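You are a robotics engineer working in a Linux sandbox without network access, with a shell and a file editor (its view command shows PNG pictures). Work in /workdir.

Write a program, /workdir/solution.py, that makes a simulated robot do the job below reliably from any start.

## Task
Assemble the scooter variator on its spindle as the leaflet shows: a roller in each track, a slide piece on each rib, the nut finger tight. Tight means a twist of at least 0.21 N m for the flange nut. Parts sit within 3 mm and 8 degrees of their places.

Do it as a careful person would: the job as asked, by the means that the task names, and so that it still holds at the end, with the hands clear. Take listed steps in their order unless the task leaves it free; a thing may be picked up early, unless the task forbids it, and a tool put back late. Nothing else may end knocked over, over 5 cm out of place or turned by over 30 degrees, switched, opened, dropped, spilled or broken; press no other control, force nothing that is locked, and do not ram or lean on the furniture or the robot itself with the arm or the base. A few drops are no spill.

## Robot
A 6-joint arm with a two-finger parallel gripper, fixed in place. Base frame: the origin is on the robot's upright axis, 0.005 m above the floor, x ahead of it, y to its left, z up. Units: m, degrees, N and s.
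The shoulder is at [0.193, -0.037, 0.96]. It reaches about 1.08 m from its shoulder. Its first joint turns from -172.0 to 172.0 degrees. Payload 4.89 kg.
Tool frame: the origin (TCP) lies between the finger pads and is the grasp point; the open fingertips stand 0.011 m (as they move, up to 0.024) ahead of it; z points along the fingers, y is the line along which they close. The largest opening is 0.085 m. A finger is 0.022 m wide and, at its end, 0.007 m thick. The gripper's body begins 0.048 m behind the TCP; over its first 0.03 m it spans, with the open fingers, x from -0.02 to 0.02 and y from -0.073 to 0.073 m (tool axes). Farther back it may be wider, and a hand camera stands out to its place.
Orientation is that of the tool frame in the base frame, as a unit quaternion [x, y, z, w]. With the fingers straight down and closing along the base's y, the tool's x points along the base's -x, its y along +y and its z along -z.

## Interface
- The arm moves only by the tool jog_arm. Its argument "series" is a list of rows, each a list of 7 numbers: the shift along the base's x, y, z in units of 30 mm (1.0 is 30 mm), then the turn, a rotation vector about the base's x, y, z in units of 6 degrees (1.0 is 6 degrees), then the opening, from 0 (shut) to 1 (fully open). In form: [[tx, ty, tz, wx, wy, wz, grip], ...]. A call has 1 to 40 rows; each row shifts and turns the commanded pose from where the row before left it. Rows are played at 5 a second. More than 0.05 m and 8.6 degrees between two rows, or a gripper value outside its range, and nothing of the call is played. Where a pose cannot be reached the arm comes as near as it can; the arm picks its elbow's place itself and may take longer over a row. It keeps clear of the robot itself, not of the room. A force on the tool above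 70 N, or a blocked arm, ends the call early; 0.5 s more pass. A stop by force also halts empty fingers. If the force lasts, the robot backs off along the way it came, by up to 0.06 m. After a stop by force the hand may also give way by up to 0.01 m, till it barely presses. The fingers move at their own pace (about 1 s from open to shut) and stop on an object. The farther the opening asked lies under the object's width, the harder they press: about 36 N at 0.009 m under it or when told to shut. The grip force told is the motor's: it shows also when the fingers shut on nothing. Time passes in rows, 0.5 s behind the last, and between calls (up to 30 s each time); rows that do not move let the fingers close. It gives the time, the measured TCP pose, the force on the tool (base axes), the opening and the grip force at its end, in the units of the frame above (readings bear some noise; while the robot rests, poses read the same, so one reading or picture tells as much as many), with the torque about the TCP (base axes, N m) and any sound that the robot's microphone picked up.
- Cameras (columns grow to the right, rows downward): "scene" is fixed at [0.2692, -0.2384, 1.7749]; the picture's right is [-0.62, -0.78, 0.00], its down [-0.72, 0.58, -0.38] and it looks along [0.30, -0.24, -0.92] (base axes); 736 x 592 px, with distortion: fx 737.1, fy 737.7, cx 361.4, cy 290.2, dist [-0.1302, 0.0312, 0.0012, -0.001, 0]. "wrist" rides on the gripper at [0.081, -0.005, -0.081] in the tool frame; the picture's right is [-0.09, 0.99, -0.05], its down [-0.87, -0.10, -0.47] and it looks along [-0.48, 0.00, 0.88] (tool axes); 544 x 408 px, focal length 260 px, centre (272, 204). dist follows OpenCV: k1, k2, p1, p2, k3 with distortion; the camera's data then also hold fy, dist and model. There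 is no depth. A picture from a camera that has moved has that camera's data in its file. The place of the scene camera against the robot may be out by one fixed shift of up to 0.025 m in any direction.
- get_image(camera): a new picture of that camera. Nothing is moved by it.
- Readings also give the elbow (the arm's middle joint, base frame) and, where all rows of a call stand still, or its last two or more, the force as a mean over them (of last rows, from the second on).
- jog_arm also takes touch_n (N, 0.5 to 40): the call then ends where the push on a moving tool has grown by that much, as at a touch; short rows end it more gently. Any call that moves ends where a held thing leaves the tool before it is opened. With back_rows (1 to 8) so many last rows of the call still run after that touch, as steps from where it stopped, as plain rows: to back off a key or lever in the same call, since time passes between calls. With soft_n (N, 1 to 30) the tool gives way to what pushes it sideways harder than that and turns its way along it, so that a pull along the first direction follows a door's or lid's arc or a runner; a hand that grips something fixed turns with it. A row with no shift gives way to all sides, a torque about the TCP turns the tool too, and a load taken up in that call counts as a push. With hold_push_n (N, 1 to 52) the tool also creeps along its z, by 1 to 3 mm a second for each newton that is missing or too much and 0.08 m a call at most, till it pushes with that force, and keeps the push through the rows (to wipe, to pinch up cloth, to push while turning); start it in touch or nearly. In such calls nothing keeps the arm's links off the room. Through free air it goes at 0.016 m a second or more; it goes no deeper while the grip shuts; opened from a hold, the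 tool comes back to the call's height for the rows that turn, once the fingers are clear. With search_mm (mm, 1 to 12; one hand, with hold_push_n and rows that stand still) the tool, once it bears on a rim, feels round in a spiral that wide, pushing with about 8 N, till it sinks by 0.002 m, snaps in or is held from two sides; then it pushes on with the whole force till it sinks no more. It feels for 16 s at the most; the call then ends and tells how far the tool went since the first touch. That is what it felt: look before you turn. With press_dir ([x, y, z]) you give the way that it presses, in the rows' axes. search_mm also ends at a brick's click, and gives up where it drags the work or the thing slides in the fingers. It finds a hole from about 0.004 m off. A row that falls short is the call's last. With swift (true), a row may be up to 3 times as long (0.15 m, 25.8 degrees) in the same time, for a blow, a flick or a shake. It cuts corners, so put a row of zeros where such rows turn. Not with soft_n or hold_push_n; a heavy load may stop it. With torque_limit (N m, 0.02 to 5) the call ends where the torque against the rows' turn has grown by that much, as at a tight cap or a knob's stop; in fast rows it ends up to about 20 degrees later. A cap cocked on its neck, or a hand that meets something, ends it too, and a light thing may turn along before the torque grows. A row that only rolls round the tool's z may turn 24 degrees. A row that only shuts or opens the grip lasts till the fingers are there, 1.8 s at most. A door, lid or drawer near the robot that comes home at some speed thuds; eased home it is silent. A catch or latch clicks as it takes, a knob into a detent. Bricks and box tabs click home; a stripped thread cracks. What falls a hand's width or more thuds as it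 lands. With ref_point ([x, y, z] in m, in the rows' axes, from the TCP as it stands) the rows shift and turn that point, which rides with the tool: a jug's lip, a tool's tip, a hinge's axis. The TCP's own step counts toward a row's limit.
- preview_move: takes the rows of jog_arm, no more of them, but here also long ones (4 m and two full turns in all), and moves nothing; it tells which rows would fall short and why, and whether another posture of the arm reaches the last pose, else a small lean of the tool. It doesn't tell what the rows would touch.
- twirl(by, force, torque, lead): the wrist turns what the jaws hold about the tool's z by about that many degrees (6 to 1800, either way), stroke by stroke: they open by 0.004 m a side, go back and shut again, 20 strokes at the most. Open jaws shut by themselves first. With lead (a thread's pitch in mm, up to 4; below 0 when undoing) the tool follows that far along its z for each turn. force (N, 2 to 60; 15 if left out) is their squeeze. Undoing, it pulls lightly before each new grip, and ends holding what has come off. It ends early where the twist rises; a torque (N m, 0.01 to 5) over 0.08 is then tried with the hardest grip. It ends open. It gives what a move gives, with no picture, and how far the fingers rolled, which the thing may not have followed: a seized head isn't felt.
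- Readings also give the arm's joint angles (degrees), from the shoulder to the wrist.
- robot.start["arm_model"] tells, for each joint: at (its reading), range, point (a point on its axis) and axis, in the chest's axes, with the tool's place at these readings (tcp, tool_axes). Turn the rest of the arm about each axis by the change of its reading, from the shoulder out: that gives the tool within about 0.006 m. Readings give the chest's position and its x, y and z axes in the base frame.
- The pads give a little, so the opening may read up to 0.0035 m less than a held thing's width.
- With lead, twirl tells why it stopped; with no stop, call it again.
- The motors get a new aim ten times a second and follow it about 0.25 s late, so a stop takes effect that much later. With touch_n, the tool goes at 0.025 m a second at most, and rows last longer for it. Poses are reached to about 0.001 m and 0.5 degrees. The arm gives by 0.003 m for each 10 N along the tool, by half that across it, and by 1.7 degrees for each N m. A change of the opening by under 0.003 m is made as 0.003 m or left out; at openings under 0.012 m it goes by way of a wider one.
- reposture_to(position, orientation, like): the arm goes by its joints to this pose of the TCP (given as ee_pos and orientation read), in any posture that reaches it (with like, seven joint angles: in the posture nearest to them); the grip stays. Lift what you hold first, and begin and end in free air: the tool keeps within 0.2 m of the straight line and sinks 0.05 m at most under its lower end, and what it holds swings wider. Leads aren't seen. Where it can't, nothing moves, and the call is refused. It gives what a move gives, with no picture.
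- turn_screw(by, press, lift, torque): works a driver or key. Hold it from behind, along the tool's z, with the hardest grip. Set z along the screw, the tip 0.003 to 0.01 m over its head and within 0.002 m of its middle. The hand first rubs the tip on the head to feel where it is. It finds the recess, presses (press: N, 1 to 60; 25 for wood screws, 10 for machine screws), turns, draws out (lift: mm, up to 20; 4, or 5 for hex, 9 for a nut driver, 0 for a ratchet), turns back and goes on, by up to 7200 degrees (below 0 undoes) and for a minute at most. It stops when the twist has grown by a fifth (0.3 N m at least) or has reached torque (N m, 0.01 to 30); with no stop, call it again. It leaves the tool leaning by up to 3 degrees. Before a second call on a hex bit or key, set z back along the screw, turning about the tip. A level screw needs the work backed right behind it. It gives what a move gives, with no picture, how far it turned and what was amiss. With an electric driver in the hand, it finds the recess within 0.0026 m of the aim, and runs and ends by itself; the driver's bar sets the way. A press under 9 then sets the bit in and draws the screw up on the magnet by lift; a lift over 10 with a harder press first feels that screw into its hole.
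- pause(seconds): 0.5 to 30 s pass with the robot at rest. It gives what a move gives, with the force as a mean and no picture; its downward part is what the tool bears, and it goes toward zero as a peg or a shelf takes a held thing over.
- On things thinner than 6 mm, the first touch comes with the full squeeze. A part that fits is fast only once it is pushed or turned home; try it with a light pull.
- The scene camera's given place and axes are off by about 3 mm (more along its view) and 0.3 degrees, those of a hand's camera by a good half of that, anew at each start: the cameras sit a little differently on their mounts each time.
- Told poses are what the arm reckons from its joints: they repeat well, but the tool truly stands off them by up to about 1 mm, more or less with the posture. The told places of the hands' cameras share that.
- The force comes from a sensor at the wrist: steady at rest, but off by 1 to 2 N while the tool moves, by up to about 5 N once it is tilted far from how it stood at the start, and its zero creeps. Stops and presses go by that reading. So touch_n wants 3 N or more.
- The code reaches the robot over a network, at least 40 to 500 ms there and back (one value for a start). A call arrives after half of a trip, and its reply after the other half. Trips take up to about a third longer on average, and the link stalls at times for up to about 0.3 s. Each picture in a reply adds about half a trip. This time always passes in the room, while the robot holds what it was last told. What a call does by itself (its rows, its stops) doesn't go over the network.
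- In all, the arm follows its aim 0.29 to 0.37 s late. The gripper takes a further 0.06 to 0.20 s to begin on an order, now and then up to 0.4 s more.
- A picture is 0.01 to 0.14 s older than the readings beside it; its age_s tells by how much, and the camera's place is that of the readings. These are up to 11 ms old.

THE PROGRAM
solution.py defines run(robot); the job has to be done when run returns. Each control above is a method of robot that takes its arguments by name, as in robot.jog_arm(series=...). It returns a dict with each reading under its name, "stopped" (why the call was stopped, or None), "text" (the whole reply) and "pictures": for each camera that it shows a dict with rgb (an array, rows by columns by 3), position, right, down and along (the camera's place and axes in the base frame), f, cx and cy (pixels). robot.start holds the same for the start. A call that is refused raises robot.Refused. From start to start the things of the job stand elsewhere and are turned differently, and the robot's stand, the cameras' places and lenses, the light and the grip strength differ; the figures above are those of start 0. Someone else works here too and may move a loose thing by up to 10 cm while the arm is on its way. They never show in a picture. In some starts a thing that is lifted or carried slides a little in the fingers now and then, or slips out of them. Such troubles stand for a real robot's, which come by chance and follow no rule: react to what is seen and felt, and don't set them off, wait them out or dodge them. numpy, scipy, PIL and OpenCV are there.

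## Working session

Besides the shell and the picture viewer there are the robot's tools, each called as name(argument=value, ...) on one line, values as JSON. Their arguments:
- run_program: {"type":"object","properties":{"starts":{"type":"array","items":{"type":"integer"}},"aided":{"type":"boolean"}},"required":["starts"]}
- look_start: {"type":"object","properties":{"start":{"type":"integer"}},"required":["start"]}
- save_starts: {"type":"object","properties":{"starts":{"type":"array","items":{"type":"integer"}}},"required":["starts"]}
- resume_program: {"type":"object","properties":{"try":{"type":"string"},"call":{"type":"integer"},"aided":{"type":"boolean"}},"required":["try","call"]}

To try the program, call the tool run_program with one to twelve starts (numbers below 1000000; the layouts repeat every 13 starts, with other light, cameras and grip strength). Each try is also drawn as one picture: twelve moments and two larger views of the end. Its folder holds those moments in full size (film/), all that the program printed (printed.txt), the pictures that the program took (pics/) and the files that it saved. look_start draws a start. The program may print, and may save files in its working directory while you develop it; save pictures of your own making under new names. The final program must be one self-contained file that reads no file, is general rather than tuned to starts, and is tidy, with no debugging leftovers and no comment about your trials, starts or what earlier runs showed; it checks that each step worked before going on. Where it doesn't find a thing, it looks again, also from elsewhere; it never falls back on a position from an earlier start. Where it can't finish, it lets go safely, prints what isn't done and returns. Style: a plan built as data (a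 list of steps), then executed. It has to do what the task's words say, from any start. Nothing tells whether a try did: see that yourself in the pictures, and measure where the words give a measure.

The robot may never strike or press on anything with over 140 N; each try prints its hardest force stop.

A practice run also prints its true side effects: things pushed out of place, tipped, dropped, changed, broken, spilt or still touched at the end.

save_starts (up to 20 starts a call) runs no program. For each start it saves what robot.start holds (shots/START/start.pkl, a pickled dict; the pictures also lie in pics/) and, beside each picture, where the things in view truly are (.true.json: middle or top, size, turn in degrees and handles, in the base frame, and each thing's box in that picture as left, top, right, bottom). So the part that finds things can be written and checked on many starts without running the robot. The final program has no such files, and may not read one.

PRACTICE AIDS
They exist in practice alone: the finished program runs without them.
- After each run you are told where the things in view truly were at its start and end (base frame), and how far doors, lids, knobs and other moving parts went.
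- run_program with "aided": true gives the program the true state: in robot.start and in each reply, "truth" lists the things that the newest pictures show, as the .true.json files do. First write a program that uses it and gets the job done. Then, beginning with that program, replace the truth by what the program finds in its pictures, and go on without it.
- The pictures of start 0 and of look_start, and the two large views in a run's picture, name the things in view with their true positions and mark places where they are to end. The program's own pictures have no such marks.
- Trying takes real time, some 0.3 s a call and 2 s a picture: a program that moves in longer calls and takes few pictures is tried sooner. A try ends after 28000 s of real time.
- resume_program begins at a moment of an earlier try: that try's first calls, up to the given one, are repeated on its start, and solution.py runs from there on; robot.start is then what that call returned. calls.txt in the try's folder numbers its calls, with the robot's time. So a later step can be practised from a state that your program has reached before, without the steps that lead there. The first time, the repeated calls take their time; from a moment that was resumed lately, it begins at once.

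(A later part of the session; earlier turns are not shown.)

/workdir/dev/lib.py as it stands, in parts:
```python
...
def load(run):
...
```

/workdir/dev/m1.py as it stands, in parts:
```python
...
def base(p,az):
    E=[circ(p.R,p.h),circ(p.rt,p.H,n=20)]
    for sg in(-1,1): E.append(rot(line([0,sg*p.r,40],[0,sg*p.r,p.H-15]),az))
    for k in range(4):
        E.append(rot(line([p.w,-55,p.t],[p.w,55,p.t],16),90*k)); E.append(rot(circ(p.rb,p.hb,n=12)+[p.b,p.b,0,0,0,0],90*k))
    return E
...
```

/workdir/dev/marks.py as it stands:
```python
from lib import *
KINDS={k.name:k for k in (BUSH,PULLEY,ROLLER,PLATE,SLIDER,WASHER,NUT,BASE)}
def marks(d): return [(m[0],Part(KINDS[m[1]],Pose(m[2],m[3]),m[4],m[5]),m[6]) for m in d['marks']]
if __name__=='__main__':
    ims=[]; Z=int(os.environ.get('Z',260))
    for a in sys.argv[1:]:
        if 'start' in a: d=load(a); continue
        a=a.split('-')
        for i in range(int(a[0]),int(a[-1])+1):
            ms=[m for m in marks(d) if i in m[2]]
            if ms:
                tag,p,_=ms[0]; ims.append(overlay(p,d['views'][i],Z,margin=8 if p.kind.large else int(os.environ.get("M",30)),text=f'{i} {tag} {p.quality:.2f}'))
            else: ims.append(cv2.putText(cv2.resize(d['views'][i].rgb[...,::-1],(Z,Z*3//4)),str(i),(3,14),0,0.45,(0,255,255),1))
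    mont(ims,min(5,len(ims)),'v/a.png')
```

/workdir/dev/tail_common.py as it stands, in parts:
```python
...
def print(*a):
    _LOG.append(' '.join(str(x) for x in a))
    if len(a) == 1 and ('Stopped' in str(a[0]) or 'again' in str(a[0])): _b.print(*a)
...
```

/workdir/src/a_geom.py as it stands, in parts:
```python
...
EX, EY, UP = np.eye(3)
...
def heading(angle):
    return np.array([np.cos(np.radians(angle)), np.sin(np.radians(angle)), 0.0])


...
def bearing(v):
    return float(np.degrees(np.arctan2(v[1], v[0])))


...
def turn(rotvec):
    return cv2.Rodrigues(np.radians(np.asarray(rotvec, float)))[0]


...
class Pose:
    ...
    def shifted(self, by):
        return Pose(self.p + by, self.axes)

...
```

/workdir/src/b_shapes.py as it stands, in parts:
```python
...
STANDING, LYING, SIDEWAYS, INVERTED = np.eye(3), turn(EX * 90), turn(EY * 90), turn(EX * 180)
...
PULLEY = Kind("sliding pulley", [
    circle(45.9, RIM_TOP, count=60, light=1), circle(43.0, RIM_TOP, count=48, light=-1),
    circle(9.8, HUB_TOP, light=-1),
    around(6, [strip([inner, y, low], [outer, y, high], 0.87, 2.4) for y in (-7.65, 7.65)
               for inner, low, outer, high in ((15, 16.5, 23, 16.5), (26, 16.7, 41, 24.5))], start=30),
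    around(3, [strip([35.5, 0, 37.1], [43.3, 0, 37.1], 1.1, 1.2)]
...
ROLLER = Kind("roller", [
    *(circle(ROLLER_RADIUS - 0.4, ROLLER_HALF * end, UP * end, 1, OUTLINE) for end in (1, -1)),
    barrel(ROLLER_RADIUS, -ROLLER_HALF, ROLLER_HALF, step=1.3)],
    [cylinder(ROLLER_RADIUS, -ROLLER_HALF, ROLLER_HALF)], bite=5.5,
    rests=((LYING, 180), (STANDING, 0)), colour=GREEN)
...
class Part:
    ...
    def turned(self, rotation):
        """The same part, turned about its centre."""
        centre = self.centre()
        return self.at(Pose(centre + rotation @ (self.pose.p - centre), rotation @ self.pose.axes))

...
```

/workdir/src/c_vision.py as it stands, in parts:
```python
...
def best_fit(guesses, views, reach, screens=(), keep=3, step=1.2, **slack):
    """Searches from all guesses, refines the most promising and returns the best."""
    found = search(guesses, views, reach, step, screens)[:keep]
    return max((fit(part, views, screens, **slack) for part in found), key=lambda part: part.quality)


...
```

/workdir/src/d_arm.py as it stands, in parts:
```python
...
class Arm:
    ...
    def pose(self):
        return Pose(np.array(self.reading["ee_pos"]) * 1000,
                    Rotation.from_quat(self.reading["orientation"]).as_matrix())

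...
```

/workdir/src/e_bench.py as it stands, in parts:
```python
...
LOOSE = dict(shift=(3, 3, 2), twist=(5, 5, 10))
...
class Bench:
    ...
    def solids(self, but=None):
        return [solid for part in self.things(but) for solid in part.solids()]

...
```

View /workdir/v/a.png

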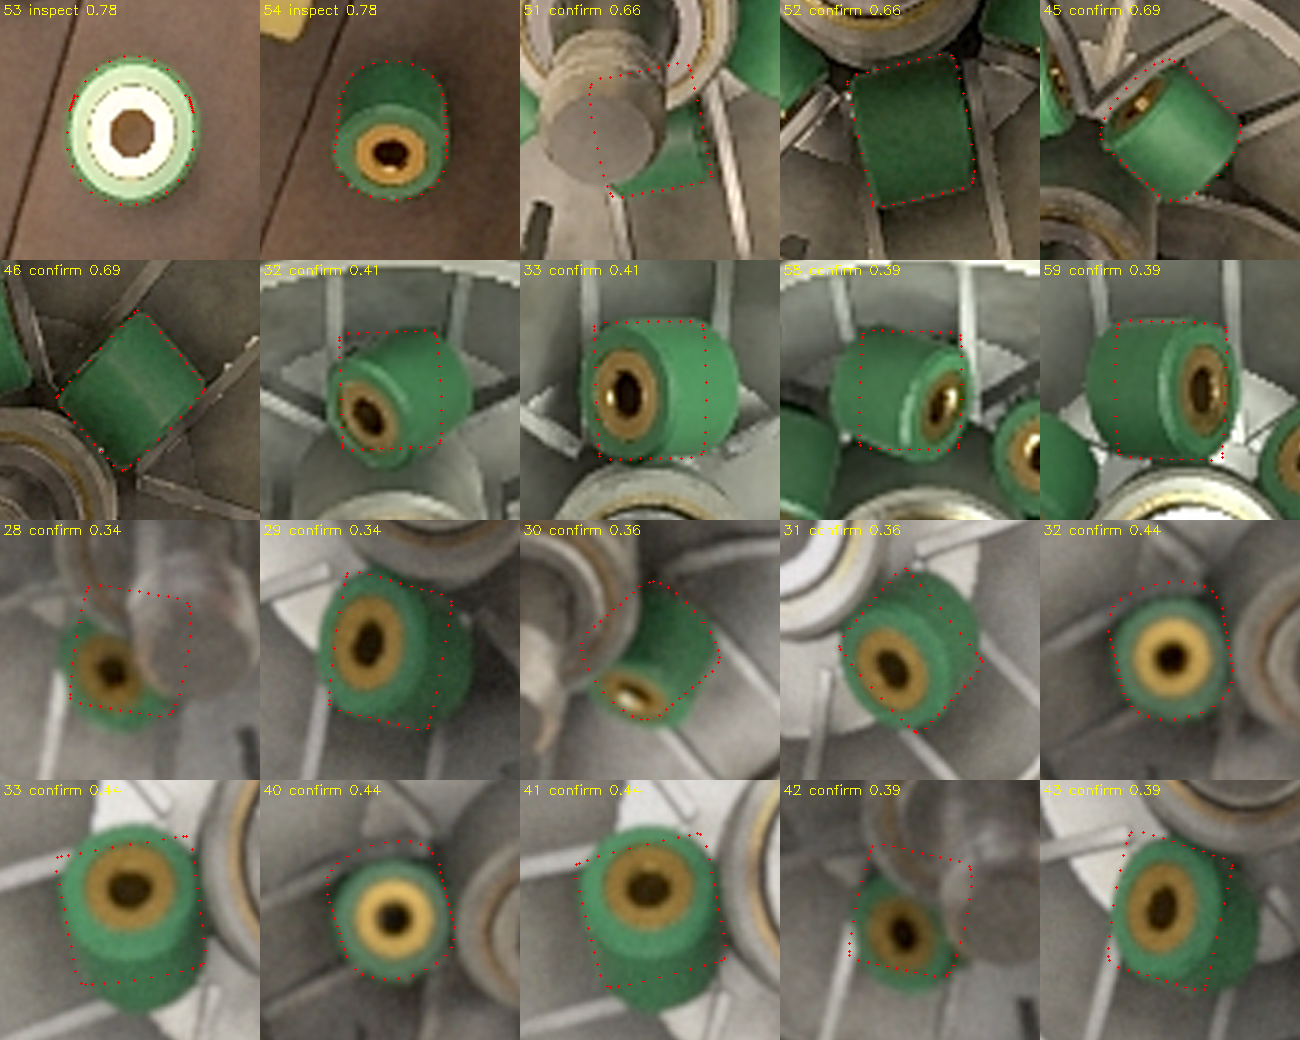

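```bash
cd /workdir && grep -v NOTE runs/013_start8/log.txt | cut -c1-200 | sed -n 1,60p; cat dev/crop.py; M=50 Z=400 python dev/marks.py 013_start8 24-27 38 39 48 49
```

```text
rough q 0.86
base [152.69 642.72 734.46] scale 0.9896 q 0.75 dz -1.63 spindle top [-0.21  0.1   0.05] tilt 0.15
stock [] 14 of 14
inspect drive bush [10, 11] q 0.63 moved [-0.24  0.21  0.01] foot 0.1 lean 0.4 tilt 0
pick drive bush final True lean [-0. -0.  0.] roll 2 open 26.8 tips 15.6
  left -0.7 width 18.5 view 12 q 0.63 before [ 0.29  0.3  22.1 ] after [ 0.26  0.08 22.1 ] dyaw 0.0
  in hand 13 [-0.42 -0.13  0.75] [-0.    0.38  0.  ] q 0.57 0.60 px 0.4 open 18.5 
  over [ 0.09 -0.35 60.16] roll 5 lean [-0.17 -0.13  0.  ]
  bears, left 0.06 [-0.02 -0.05  0.06] stopped in row 26: the force o
  confirm OK e bush [14, 15] q 0.62 [ 0.1   0.09 -0.46] lean 1.2 r 0.4 z 37.5 t 106.2
inspect sliding pulley [16, 17] q 0.75 moved [-0.16  0.05 -0.08] foot 0.3 lean 0.1 tilt 0
pick sliding pulley final True lean [-0.  0.  0.] roll 5 open 34.1 tips 20.0
  left -0.2 width 25.2 view 18 q 0.69 before [ 0.44  0.23 23.75] after [ 0.5  -0.03 23.78] dyaw 0.0
  in hand 19 [-0.09  0.02  0.41] [-0.    0.39  0.03] q 0.62 0.64 px 0.4 open 25.2 
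  over [ 0.12  0.01 60.95] roll -4 lean [-0.16 -0.01  0.  ]
  bears, left 0.85 [ 0.14 -0.2   0.85] stopped in row 26: the force o
  confirm OK pulley [20, 21] q 0.72 [0.36 0.05 0.81] lean 0.4 r 0.3 z 38.3 t 147.9
inspect roller [22, 23, 24, 25] q 0.81 moved [0.26 0.18 0.06] foot -0.0 lean 3.6 tilt 86
pick roller final True lean [-0. -0.  0.] roll 26 open 20.3 tips 9.7
  left -0.1 width 12.3 view 26 q 0.75 before [ 0.3 -0.5 25.7] after [ 0.11 -0.   25.7 ] dyaw -1.6
  in hand 27 [-0.82  0.01  1.28] [ 0.   -0.26 -0.1 ] q 0.50 0.60 px 0.2 open 12.3 
     pulley [0.43 0.02] -0.2 q 0.61
  roller left 0.01 [ 0.17 -0.15 -0.91]  roll -18 2
     pulley [0.3  0.54] 1.3 q 0.63
  confirm BAD roller [28, 29] q 0.34 [-1.19 -0.39 -0.03] lean 0.7 r 21.4 z 56.4 t 185.7
     pulley [0.32 0.6 ] 1.3 q 0.69
  confirm BAD roller [30, 31] q 0.36 [-1.49 -0.06 -1.13] lean 1.3 r 21.5 z 55.3 t 191.0
     pulley [0.51 0.39] 1.2 q 0.69
  confirm BAD roller [32, 33] q 0.44 [-0.45 -0.62  0.99] lean 2.3 r 21.6 z 57.5 t 197.8
roller 1 into a track: the part does not sit in its seat; trying again
stock [('roller', np.float64(0.52))] 12 of 12
     pulley [0.82 0.31] 1.2 q 0.68
  confirm BAD roller [40, 41] q 0.44 [ 0.32 -1.1   0.93] lean 1.0 r 21.8 z 57.4 t 227.3
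     pulley [0.43 0.43] 1.3 q 0.60
  confirm BAD roller [42, 43] q 0.39 [ 0.67 -2.16  0.48] lean 1.7 r 21.2 z 56.9 t 232.7
     pulley [0.41 0.6 ] 1.2 q 0.69
  confirm BAD roller [44, 45] q 0.38 [-0.97 -0.53 -0.97] lean 0.6 r 21.5 z 55.5 t 237.9
inspect roller [46, 47] q 0.87 moved [-0.7   0.01 -0.75] foot -0.4 lean 4.0 tilt 86
pick roller final True lean [-0.  0.  0.] roll 59 open 20.3 tips 9.6
  left 0.4 width 11.9 view 48 q 0.73 before [ 0.4   0.69 26.49] after [ 0.45 -0.   26.49] dyaw 0.2
  in hand 49 [-0.75 -0.01  1.1 ] [-0.   -0.31 -0.38] q 0.52 0.59 px 0.2 open 11.9 
     pulley [0.42 0.64] 1.2 q 0.59
  roller left -0.08 [-0.43 -0.23  0.18]  roll -16 0
     pulley [0.38 0.56] 1.3 q 0.57
  confirm BAD roller [50, 51] q 0.36 [ 0.01 -1.07 -0.06] lean 0.5 r 21.6 z 56.4 t 298.4
     pulley [0.12 0.57] 1.3 q 0.64
  confirm BAD roller [52, 53] q 0.35 [-1.   -1.21 -0.79] lean 1.2 r 20.9 z 55.7 t 303.6
     pulley [0.51 0.43] 1.2 q 0.67
  confirm BAD roller [54, 55] q 0.35 [ 0.06 -0.95  0.57] lean 0.4 r 21.7 z 57.0 t 310.4
roller 1 into a track: the part does not sit in its seat; trying again
stock [('roller', np.float64(0.5))] 11 of 12
inspect roller [62, 63] q 0.81 moved [-0.49 -1.41  0.29] foot -0.3 lean 0.8 tilt 91
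pick roller final False lean [ 8. -5.  0.] roll -2 open 22.8 tips 2.1
  left 0.1 width 14.7 view 64 q 0.77 before [ 0.33 -0.3  20.79] after [-0.13 -0.01 20.87] dyaw -0.1
Traceback (most recent call last):
  File "solution.py", line 1801, in run
    _run(robot)
    ~~~~^^^^^^^
  File "solution.py", line 1768, in run
    job.fit_part(step)
from lib import *
# crop.py RUN x0 y0 x1 y1 zoom idx...
d=load(sys.argv[1]); x0,y0,x1,y1,z=map(int,sys.argv[2:7]); ims=[]
for i in map(int,sys.argv[7:]):
    im=cv2.resize(d['views'][i].rgb[y0:y1,x0:x1,::-1],None,fx=z,fy=z,interpolation=cv2.INTER_CUBIC); im=(255*(im/255)**0.65).astype(np.uint8)
    ims.append(cv2.putText(im,str(i),(3,14),0,0.5,(0,255,255),1))
mont(ims,max(1,min(len(ims),1700//ims[0].shape[1])),'/workdir/v/a.png')
```

View /workdir/v/a.png

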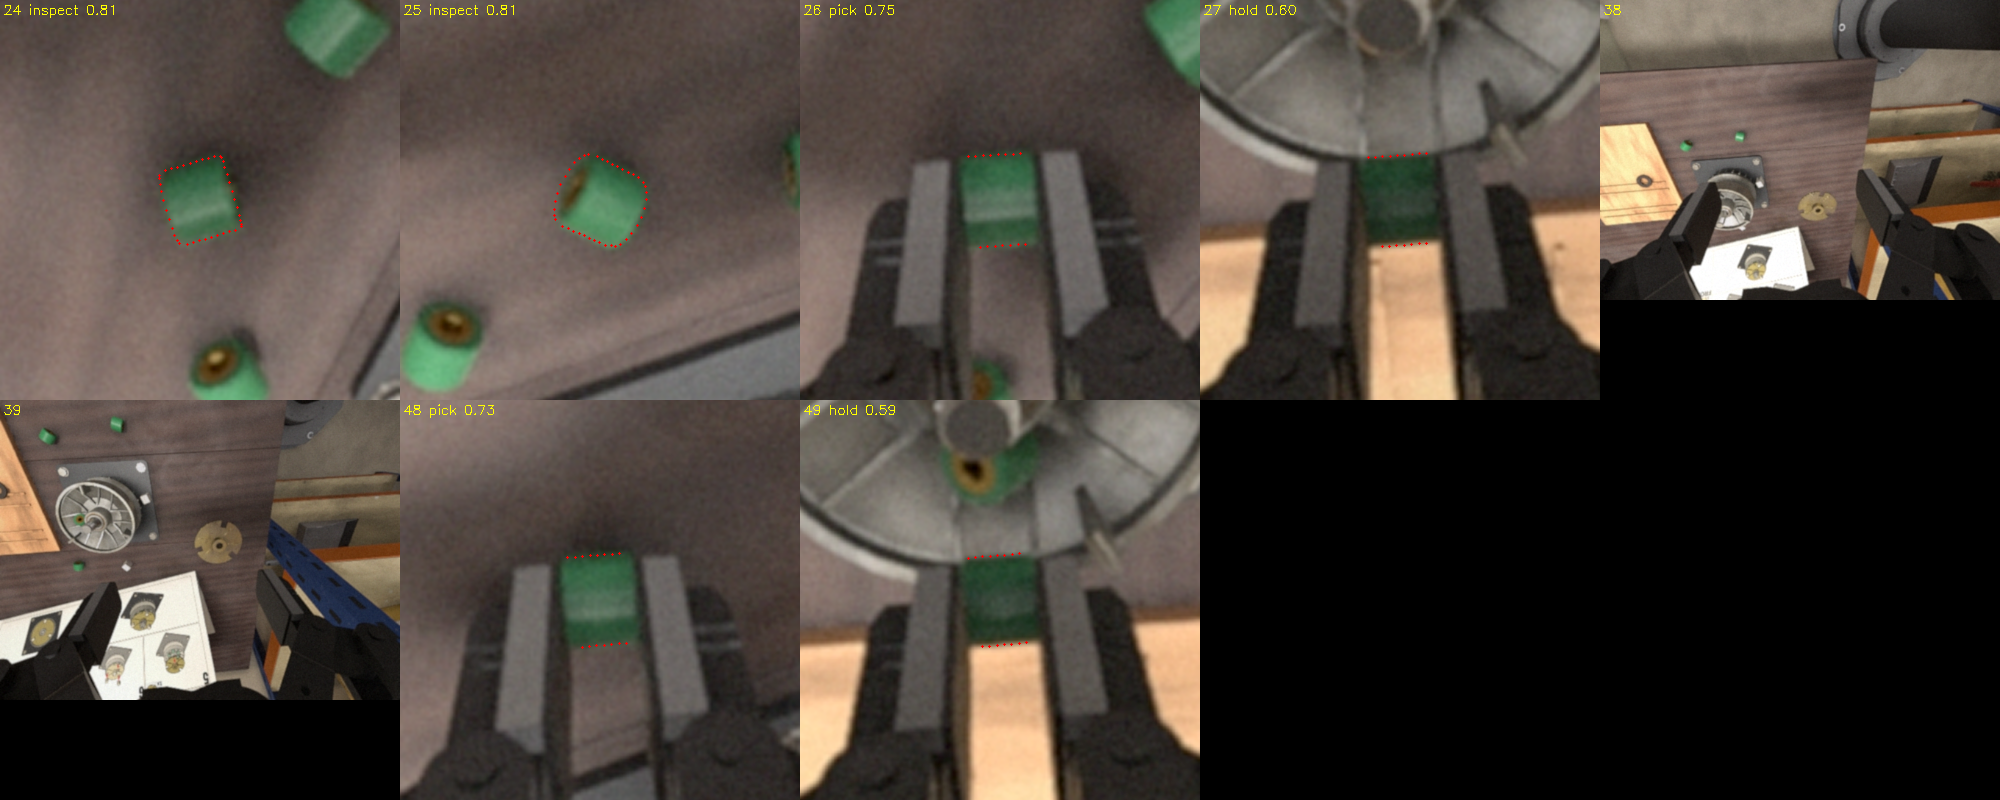

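```bash
cd /workdir && for r in runs/01[0-3]_start*; do echo "== $r"; grep -E "^base|roller left|confirm (OK|BAD) (roller|pulley)|^  left.*width 1[12]" $r/log.txt | cut -c1-118 | sed 's/confirm//; s/spindle top.*//' | awk '/left.*width/{w=$4; z=$(NF-2); next} {print $0, (($1=="roller")? "w " w " z " z:"")}' | sed 's/\[[0-9, ]*\] q/q/' | grep -v "^ *OK roller" | head -16; done 2>/dev/null | cut -c1-100; cat dev/tail_exp.py
```

```text
== runs/010_start1
== runs/011_start1
base [744.72 183.73 746.8 ] scale 0.9725 q 0.88 dz -0.64  
  roller left 7.41 [-0.    0.44 -7.41] stopped in row 4: the force on roll 16 w 11.9 z 24.29]
  roller left 8.21 [-0.58  0.54 -8.21] stopped in row 3: the force on roll 16 w 11.9 z 24.29]
  roller left 7.91 [ 0.09 -0.38 -7.91] stopped in row 3: the force on roll 16 w 11.9 z 24.29]
  roller left 8.31 [-0.28  0.33 -8.31] stopped in row 3: the force on roll 16 w 11.9 z 24.29]
  roller left 8.11 [-0.19  1.22 -8.11] stopped in row 3: the force on roll 16 w 11.9 z 24.29]
  roller left 8.21 [ 0.16 -1.42 -8.21] stopped in row 3: the force on roll 16 w 11.9 z 24.29]
  roller left 7.81 [-0.46  0.21 -7.81] stopped in row 4: the force on roll 16 w 11.9 z 25.17]
  roller left 7.51 [-0.44  1.29 -7.51] stopped in row 4: the force on roll 16 w 11.9 z 25.17]
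  roller left 1.61 [ 0.45 -1.05 -1.61] stopped in row 5: the force on roll 16 w 11.9 z 25.17]
== runs/011_start3
base [781.84 135.18 743.37] scale 1.0333 q 0.86 dz 0.50  
  roller left 8.45 [-0.18  0.54 -8.45] stopped in row 3: the force on roll 20 w 12.9 z 26.87]
  roller left 8.35 [-0.4   0.57 -8.35] stopped in row 4: the force on roll 20 w 12.9 z 26.87]
  roller left 4.65 [-0.08 -0.59 -4.65] stopped in row 4: the force on roll 20 w 12.9 z 26.87]
  roller left 4.55 [ 0.33 -0.55 -4.55] stopped in row 4: the force on roll 20 w 12.9 z 26.87]
  roller left 4.65 [-0.    0.93 -4.65] stopped in row 4: the force on roll 20 w 12.9 z 26.87]
  roller left 4.45 [ 0.28 -0.99 -4.45] stopped in row 4: the force on roll 20 w 12.9 z 26.87]
  roller left 2.85 [ 0.43 -0.37 -2.85] stopped in row 5: the force on roll 25 w 12.9 z 24.32]
  roller left 2.95 [-0.28  0.4  -2.95] stopped in row 5: the force on roll 25 w 12.9 z 24.32]
  roller left 2.75 [-0.02 -1.04 -2.75] stopped in row 4: the force on roll 25 w 12.9 z 24.32]
  roller left 2.55 [ 0.3   0.57 -2.55] stopped in row 5: the force on roll 25 w 12.9 z 24.32]
  roller left 2.85 [-0.05  1.07 -2.85] stopped in row 4: the force on roll 25 w 12.9 z 24.32]
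  roller left 2.55 [ 0.2  -0.81 -2.55] stopped in row 5: the force on roll 25 w 12.9 z 24.32]
  roller left 8.75 [-0.58  0.35 -8.75] stopped in row 3: the force on roll 26 w 12.9 z 24.75]
  roller left 8.95 [-0.22  0.53 -8.95] stopped in row 3: the force on roll 26 w 12.9 z 24.75]
  roller left 2.35 [-0.03 -1.17 -2.35] stopped in row 4: the force on roll 26 w 12.9 z 24.75]
== runs/012_start1
base [744.75 183.75 746.79] scale 0.9726 q 0.88 dz -0.67  
  roller left -0.60 [-0.39  0.1   0.6 ] aside 0  roll 16 0 26 w 11.9 z 26.34]
  roller left 0.10 [ 0.5  -0.16 -0.2 ] aside 0  roll 19 1 42 w 11.9 z 26.04]
  roller left -0.30 [ 0.31 -0.05  0.1 ] aside 0.5  roll -40 0 51 w 11.9 z 25.93]
  roller left 0.21 [0.1  0.06 0.29] aside -0.5  roll -43 7 58 w 11.9 z 26.02]
  roller left -0.09 [-0.14  0.09  0.09] aside 0.9  roll 74 4 66 w 11.9 z 25.91]
  roller left -0.39 [-0.03  0.2   0.39] aside -0.9  roll 79 7 73 w 11.9 z 25.97]
== runs/012_start3
base [781.84 134.99 743.47] scale 1.0334 q 0.86 dz 0.49  
  roller left -0.62 [0.25 0.22 0.32] aside 0  roll 20 6 28 w 12.9 z 27.22]
  roller left 0.28 [ 0.24  0.11 -0.18] aside 0  roll 22 4 35 w 12.9 z 26.35]
  roller left 0.18 [-0.59  0.14  0.02] aside 0.5  roll -37 1 43 w 12.9 z 26.35]
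  roller left 0.47 [ 0.11 -0.11  0.33] aside -0.5  roll -41 7 50 w 12.9 z 25.69]
  roller left -0.23 [-0.07 -0.09 -0.57] aside 0.9  roll 79 5 57 w 12.9 z 26.54]
  roller left 0.17 [ 0.27 -0.07  0.03] aside -0.9  roll 84 2 64 w 12.9 z 26.19]
== runs/013_start11
base [863.58  71.98 743.47] scale 0.9989 q 0.82 dz -1.19  
   OK pulley q 0.75 [ 0.27 -0.29  0.77] lean 0.4 r 0.4 z 38.5 t 133.7 
  roller left 0.43 [-0.48  0.12  0.17]  roll 21 3 w 12.3 z 26.11]
  roller left 0.63 [-0.36  0.11  0.47]  roll 26 0 w 12.3 z 26.79]
  roller left 0.33 [ 0.57 -0.08  0.37]  roll -33 1 w 12.3 z 26.29]
== runs/013_start12
base [805.5  323.32 748.33] scale 1.0265 q 0.85 dz -0.25  
   OK pulley q 0.79 [-0.17 -0.17  1.09] lean 0.1 r 0.3 z 38.8 t 149.2 
  roller left -0.45 [0.04 0.23 0.35]  roll 15 2 w 12.8 z 26.7]
  roller left -0.14 [-0.22 -0.07 -0.46]  roll 19 5 w 12.8 z 26.42]
  roller left 0.46 [-0.14 -0.32 -0.16]  roll -40 5 w 12.8 z 26.14]
  roller left -0.13 [-0.39  0.03 -0.27]  roll -46 2 w 12.8 z 25.83]
   BAD roller q 0.45 [-1.92 -1.57  2.31] lean 0.0 r 22.6 z 59.3 t 419.9 
   BAD roller q 0.78 [-1.43 -1.26  2.48] lean 12.0 r 22.3 z 59.4 t 426.8 
== runs/013_start2
base [809.48  43.26 732.4 ] scale 1.0341 q 0.84 dz -3.99  
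   OK pulley q 0.82 [ 0.74 -0.41  0.8 ] lean 0.1 r 0.8 z 37.9 t 140.5 
  roller left 0.09 [-0.13 -0.19 -0.09]  roll 22 0 w 12.9 z 26.38]
  roller left 0.08 [-0.03  0.08 -0.58]  roll 24 2 w 12.9 z 26.02]
  roller left 0.08 [ 0.61 -0.14  0.22]  roll -35 1 w 12.9 z ]
  roller left -0.52 [-0.4   0.27  0.32]  roll -38 2 w 12.9 z 25.97]
  roller left 0.28 [ 0.26 -0.16 -0.28]  roll 81 0 w 12.9 z 26.14]
== runs/013_start4
base [796.02 268.31 740.19] scale 1.0456 q 0.83 dz 2.30  
   OK pulley q 0.84 [ 0.38  0.04 -0.05] lean 0.1 r 0.4 z 38.3 t 134.8 
  roller left -0.03 [-0.29 -0.19 -0.37]  roll 16 0 w 12.8 z 26.13]
  roller left -0.23 [ 0.47 -0.07  0.23]  roll 18 3 w 12.8 z 26.23]
  roller left 0.17 [-0.07 -0.04 -0.07]  roll -41 0 w 12.8 z 26.23]
  roller left 0.26 [ 0.54 -0.28 -0.06]  roll -45 8 w 12.8 z 25.63]
  roller left -0.55 [0.07 0.   0.15]  roll 76 2 w 12.8 z 26.52]
== runs/013_start8
base [152.69 642.72 734.46] scale 0.9896 q 0.75 dz -1.63  
   OK pulley q 0.72 [0.36 0.05 0.81] lean 0.4 r 0.3 z 38.3 t 147.9 
  roller left 0.01 [ 0.17 -0.15 -0.91]  roll -18 2 w 12.3 z ]
   BAD roller q 0.34 [-1.19 -0.39 -0.03] lean 0.7 r 21.4 z 56.4 t 185.7 
   BAD roller q 0.36 [-1.49 -0.06 -1.13] lean 1.3 r 21.5 z 55.3 t 191.0 
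   BAD roller q 0.44 [-0.45 -0.62  0.99] lean 2.3 r 21.6 z 57.5 t 197.8 
   BAD roller q 0.44 [ 0.32 -1.1   0.93] lean 1.0 r 21.8 z 57.4 t 227.3 
   BAD roller q 0.39 [ 0.67 -2.16  0.48] lean 1.7 r 21.2 z 56.9 t 232.7 
   BAD roller q 0.38 [-0.97 -0.53 -0.97] lean 0.6 r 21.5 z 55.5 t 237.9 
  roller left -0.08 [-0.43 -0.23  0.18]  roll -16 0 w 11.9 z 26.49]
   BAD roller q 0.36 [ 0.01 -1.07 -0.06] lean 0.5 r 21.6 z 56.4 t 298.4 
   BAD roller q 0.35 [-1.   -1.21 -0.79] lean 1.2 r 20.9 z 55.7 t 303.6 
   BAD roller q 0.35 [ 0.06 -0.95  0.57] lean 0.4 r 21.7 z 57.0 t 310.4 
== runs/013_start9
base [ 610.68 -408.38  748.76] scale 1.0313 q 0.80 dz 0.86  
   OK pulley q 0.76 [0.25 0.53 1.48] lean 0.2 r 0.6 z 38.3 t 152.5 
  roller left 0.12 [-0.07 -0.1  -0.12]  roll 16 3 w 12.8 z 26.63]
  roller left -0.08 [-0.7   0.09 -0.12]  roll 17 3 w 12.8 z 26.56]
  roller left -0.08 [ 0.02 -0.18 -0.02]  roll -41 0 w 12.8 z 26.66]
def run(robot):
    arm = Arm(robot); rng = np.random.default_rng(1); out = []
    for mode in range(4):
        for k in range(6):
            goal = Pose([800 + rng.uniform(-40, 40), 100 + rng.uniform(-40, 40), 900], downward(rng.uniform(-60, 60)))
            side = heading(bearing(goal.p) + 90); rad = heading(bearing(goal.p))
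            arm.move(goal.shifted(UP * 10)); arm.move(goal, pace=5)
            e = [arm.pose.p - goal.p]; aim = goal
            for i in range(4):
                if mode == 0: arm.move(goal.shifted(UP * 4), goal, pace=2.5)
                if mode == 1: arm.move(goal.shifted(UP * 4 + side * 4), goal, pace=2.5)
                if mode == 2: arm.move(goal.shifted(UP * 6 + side * 4), goal.shifted(UP * 4), goal, pace=5, rest=2)
                if mode == 3: arm.move(goal, pace=5, rest=3)
                e.append(arm.pose.p - goal.p)
            arm.feel(arm.pose.shifted(-UP * 3)); e.append(arm.pose.p - goal.p)
            arm.feel(arm.pose.shifted(-UP * 10)); e.append(arm.pose.p - goal.p)
            arm.move(rest=10); e.append(arm.pose.p - goal.p)
            out.append('%d R %s T %s' % (mode, np.round(np.array(e) @ rad, 1), np.round(np.array(e) @ side, 1)))
    open('log.txt', 'w').write('\n'.join(out))
```

```bash
cd /workdir && grep -v NOTE runs/013_start12/log.txt | grep -B7 -A8 -m1 "BAD" | cut -c1-150; M=14 Z=320 python dev/marks.py 013_start12 $(grep -A4 -m1 "BAD" runs/013_start12/log.txt | grep confirm | sed 's/.*roller \[\([0-9, ]*\)\].*/\1/' | tr ',' ' ')
```

```text
inspect roller [40, 41, 42, 43] q 0.89 moved [-1.02  0.69  0.67] foot -0.3 lean 2.8 tilt 87
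pick roller final True lean [-0. -0.  0.] roll 20 open 20.7 tips 9.7
  left -0.3 width 12.8 view 44 q 0.79 before [ 0.38 -0.33 25.83] after [ 0.22 -0.   25.83] dyaw -1.2
  in hand 45 [-0.73  0.01  1.12] [-0.   -0.25  0.07] q 0.71 0.77 px 0.2 open 12.8 
     pulley [0.38 0.27] 0.4 q 0.78
  roller left -0.13 [-0.39  0.03 -0.27]  roll -46 2
     pulley [0.25 0.2 ] 0.5 q 0.73
  confirm BAD roller [46, 47] q 0.45 [-1.92 -1.57  2.31] lean 0.0 r 22.6 z 59.3 t 419.9
     pulley [0.3  0.34] 0.4 q 0.80
  confirm BAD roller [48, 49] q 0.78 [-1.43 -1.26  2.48] lean 12.0 r 22.3 z 59.4 t 426.8
     pulley [0.48 0.21] 0.5 q 0.78
  confirm OK roller [50, 51] q 0.58 [-1.4  -0.61  0.64] lean 2.6 r 22.5 z 57.6 t 436.0
inspect roller [52, 53, 54, 55] q 0.82 moved [-0.13 -0.57 -0.29] foot -0.4 lean 5.2 tilt 85
pick roller final False lean [ 19. -27.   0.] roll 21 open 20.7 tips 1.7
  left 0.2 width 12.8 view 56 q 0.65 before [ 2.16  0.57 24.31] after [ 1.34  0.03 24.83] dyaw -0.1
Traceback (most recent call last):
```

View /workdir/v/a.png

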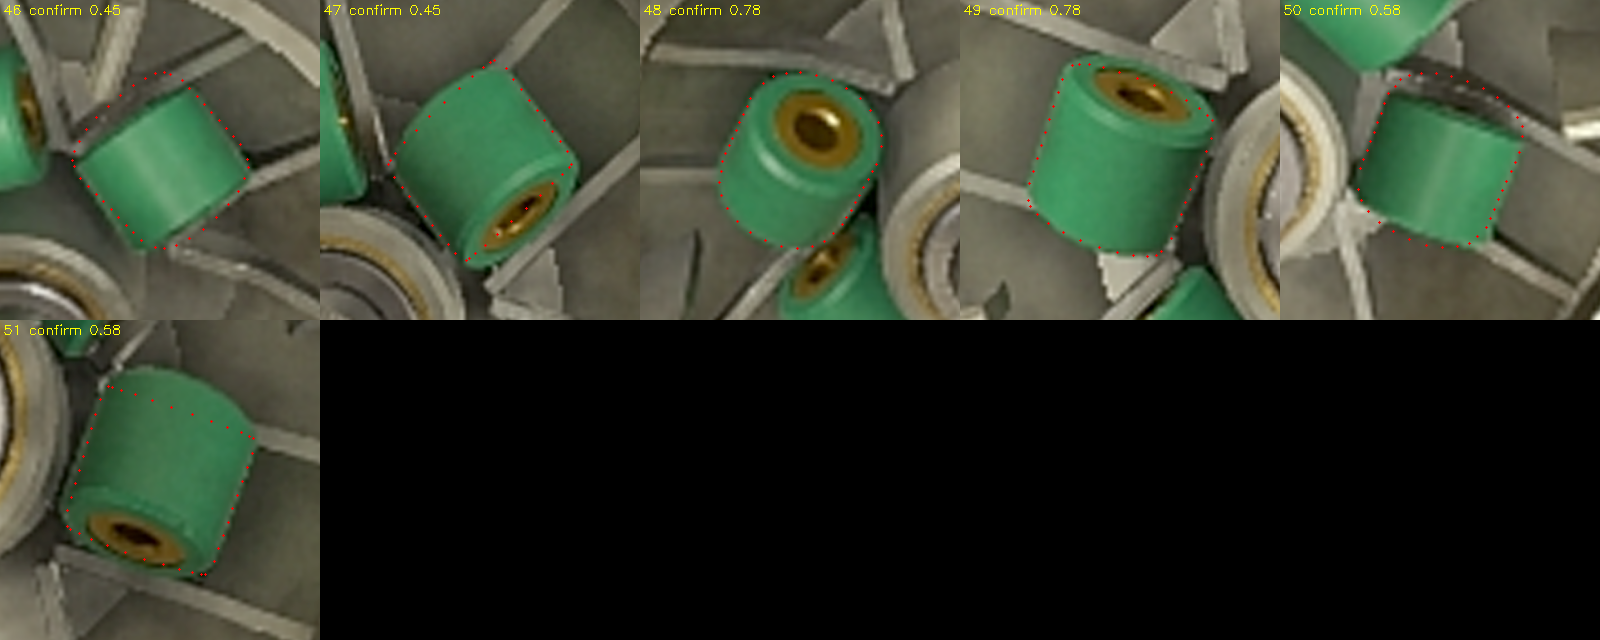

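```bash
cd /workdir && grep -H -B3 "LOST" runs/*/log.txt | grep -E "LOST|pick " | cut -c1-210; grep -H SLID runs/*/log.txt | cut -c1-150; cat > dev/t_tilt.py <<'E'
from lib import *
from marks import marks
for run in sys.argv[1:]:
    d=load(run); base=d['base']; ms=marks(d)
    pulley=[m[1] for m in ms if m[0]=='confirm' and m[1].kind is PULLEY][-1]
    for tag,p,idx in ms:
        if tag=='confirm' and p.kind is ROLLER:
            views=[d['views'][i] for i in idx]; screens=base.solids()+pulley.solids()
            out=heading(pulley.pose.yaw+30+60*round((bearing(p.pose.p-pulley.pose.p)-pulley.pose.yaw-30)/60))
            seat=Part(ROLLER,Pose(pulley.pose.p+(out*22+UP*18.2)*base.scale,turn(UP*bearing(out))@LYING),base.scale)
            res=[]
            for t in (0,-60,-30,30,60,90):
                g=seat.turned(turn(out*t)); g.pose=g.pose.shifted(UP*(0 if t==0 else 4.5 if t==90 else 2))
                f=best_fit([g],views,3,screens,**LOOSE); res.append(f)
            b=max(res,key=lambda f:f.quality)
            print(run[-7:],idx,' '.join('%.2f'%f.quality for f in res),'tilt %.0f'%(90-b.pose.tilt),((b.pose.p-seat.pose.p)@np.c_[out,np.cross(UP,out),UP]).round(1))
E
cd dev && python t_tilt.py 009_start1 013_start8 013_start12 013_start4 013_start2 012_start3
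```

```text
runs/012_start1/log.txt-pick roller final True lean [0. 0. 0.] roll 66 open 20.1 tips 9.6
runs/012_start1/log.txt:LOST stopped in row 5: the held thing left the tool; the commanded pose is now the measured one 172.8 [290.08  60.35  77.21]
runs/012_start3/log.txt-pick thrust washer final True lean [10. -0.  0.] roll -68 open 33.8 tips 11.5
runs/012_start3/log.txt:LOST stopped in row 4: the held thing left the tool; the commanded pose is now the measured one 727.0 [248.62 -28.07  63.83]
runs/013_start11/log.txt:LOST stopped in row 11: the held thing left the tool; the commanded pose is now the measured one 276.8 [118.   -74.12 123.73]
runs/012_start1/log.txt:  in hand 57 [-0.76  0.    2.7 ] [-0.   -0.04 -0.66] q 0.27 0.70 px 1.8 open 11.9 SLID
_start1 [26, 27] 0.81 0.29 0.42 0.43 0.33 0.35 tilt -1 [ 1.1  1.4 -0.5]
_start1 [32, 33] 0.41 0.56 0.57 0.83 0.84 0.35 tilt -51 [-1.  -3.1  1.4]
_start1 [40, 41] 0.37 0.62 0.60 0.71 0.72 0.44 tilt -53 [-0.7 -2.8  1.5]
_start1 [46, 47] 0.38 0.55 0.56 0.81 0.86 0.45 tilt -54 [-0.  -1.5  1.6]
_start1 [52, 53] 0.81 0.30 0.45 0.36 0.32 0.29 tilt 1 [ 1.8 -0.9 -0. ]
_start1 [58, 59] 0.40 0.78 0.82 0.58 0.59 0.41 tilt 35 [-0.9  1.9  1.9]
_start8 [28, 29] 0.34 0.61 0.55 0.41 0.46 0.56 tilt 55 [-0.8  1.8  1.9]
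_start8 [30, 31] 0.32 0.74 0.52 0.49 0.53 0.46 tilt 61 [-0.9  1.6  2.3]
_start8 [32, 33] 0.40 0.64 0.58 0.48 0.53 0.61 tilt 59 [-0.4  1.5  1.5]
_start8 [40, 41] 0.43 0.62 0.57 0.53 0.49 0.51 tilt 61 [-0.1  1.4  2.3]
_start8 [42, 43] 0.39 0.63 0.54 0.51 0.49 0.51 tilt 57 [-0.7  1.6  1.8]
_start8 [44, 45] 0.34 0.71 0.45 0.48 0.53 0.43 tilt 60 [-0.8  1.6  2.1]
_start8 [50, 51] 0.37 0.64 0.53 0.47 0.45 0.40 tilt 55 [-0.9  1.9  1.9]
_start8 [52, 53] 0.34 0.60 0.53 0.44 0.51 0.44 tilt 61 [-1.2  1.9  2.9]
_start8 [54, 55] 0.31 0.58 0.47 0.43 0.47 0.36 tilt 63 [-0.7  1.7  2. ]
start12 [26, 27] 0.83 0.31 0.50 0.50 0.37 0.33 tilt 3 [-0.6  1.3  0.2]
start12 [32, 33] 0.82 0.45 0.49 0.48 0.48 0.34 tilt -2 [-1.7  1.1 -0. ]
start12 [38, 39] 0.79 0.27 0.42 0.42 0.29 0.26 tilt -0 [-0.2  0.1  0. ]
start12 [46, 47] 0.68 0.41 0.83 0.50 0.47 0.32 tilt 24 [0.3 1.4 3. ]
start12 [48, 49] 0.79 0.41 0.83 0.62 0.58 0.42 tilt 22 [0.2 1.3 3.4]
start12 [50, 51] 0.58 0.57 0.84 0.61 0.48 0.40 tilt 24 [0.2 1.4 2.7]
_start4 [27, 28] 0.73 0.27 0.40 0.34 0.28 0.32 tilt 2 [-1.1  0.   0.9]
_start4 [33, 34] 0.69 0.38 0.48 0.47 0.40 0.53 tilt 0 [-1.  -0.7  0.6]
_start4 [39, 40] 0.71 0.33 0.43 0.44 0.34 0.25 tilt -1 [-1.5  0.1  0.8]
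_start4 [45, 46] 0.69 0.33 0.38 0.48 0.37 0.35 tilt -2 [0.  1.2 1.6]
_start4 [51, 52] 0.66 0.30 0.40 0.36 0.29 0.26 tilt 3 [-1.  -1.   1.8]
_start2 [26, 27] 0.78 0.30 0.55 0.37 0.33 0.32 tilt -0 [-0.7  0.8  0.8]
_start2 [32, 33] 0.83 0.42 0.59 0.61 0.50 0.54 tilt -3 [ 0.1 -0.2  0.1]
_start2 [38, 39] 0.79 0.33 0.53 0.40 0.38 0.26 tilt -0 [-0.8  0.3  0.6]
_start2 [44, 45] 0.81 0.40 0.51 0.62 0.48 0.39 tilt -1 [-0.4 -0.2 -0.2]
_start2 [58, 59] 0.79 0.30 0.54 0.45 0.33 0.26 tilt 1 [0.3 0.4 1.2]
_start3 [29, 30] 0.75 0.32 0.41 0.40 0.35 0.33 tilt 1 [-0.7  0.4  0.3]
_start3 [36, 37] 0.75 0.34 0.36 0.46 0.36 0.20 tilt -2 [-1.1  0.1  0.5]
_start3 [44, 45] 0.64 0.32 0.34 0.34 0.30 0.32 tilt -0 [-1.3 -0.   0.7]
_start3 [51, 52] 0.77 0.41 0.46 0.44 0.40 0.37 tilt 4 [ 0.4 -0.1  0.2]
_start3 [58, 59] 0.79 0.41 0.44 0.51 0.38 0.38 tilt 0 [0.6 1.  0.4]
_start3 [65, 66] 0.72 0.36 0.39 0.33 0.28 0.31 tilt -3 [-0.2  2.1  1.1]
```

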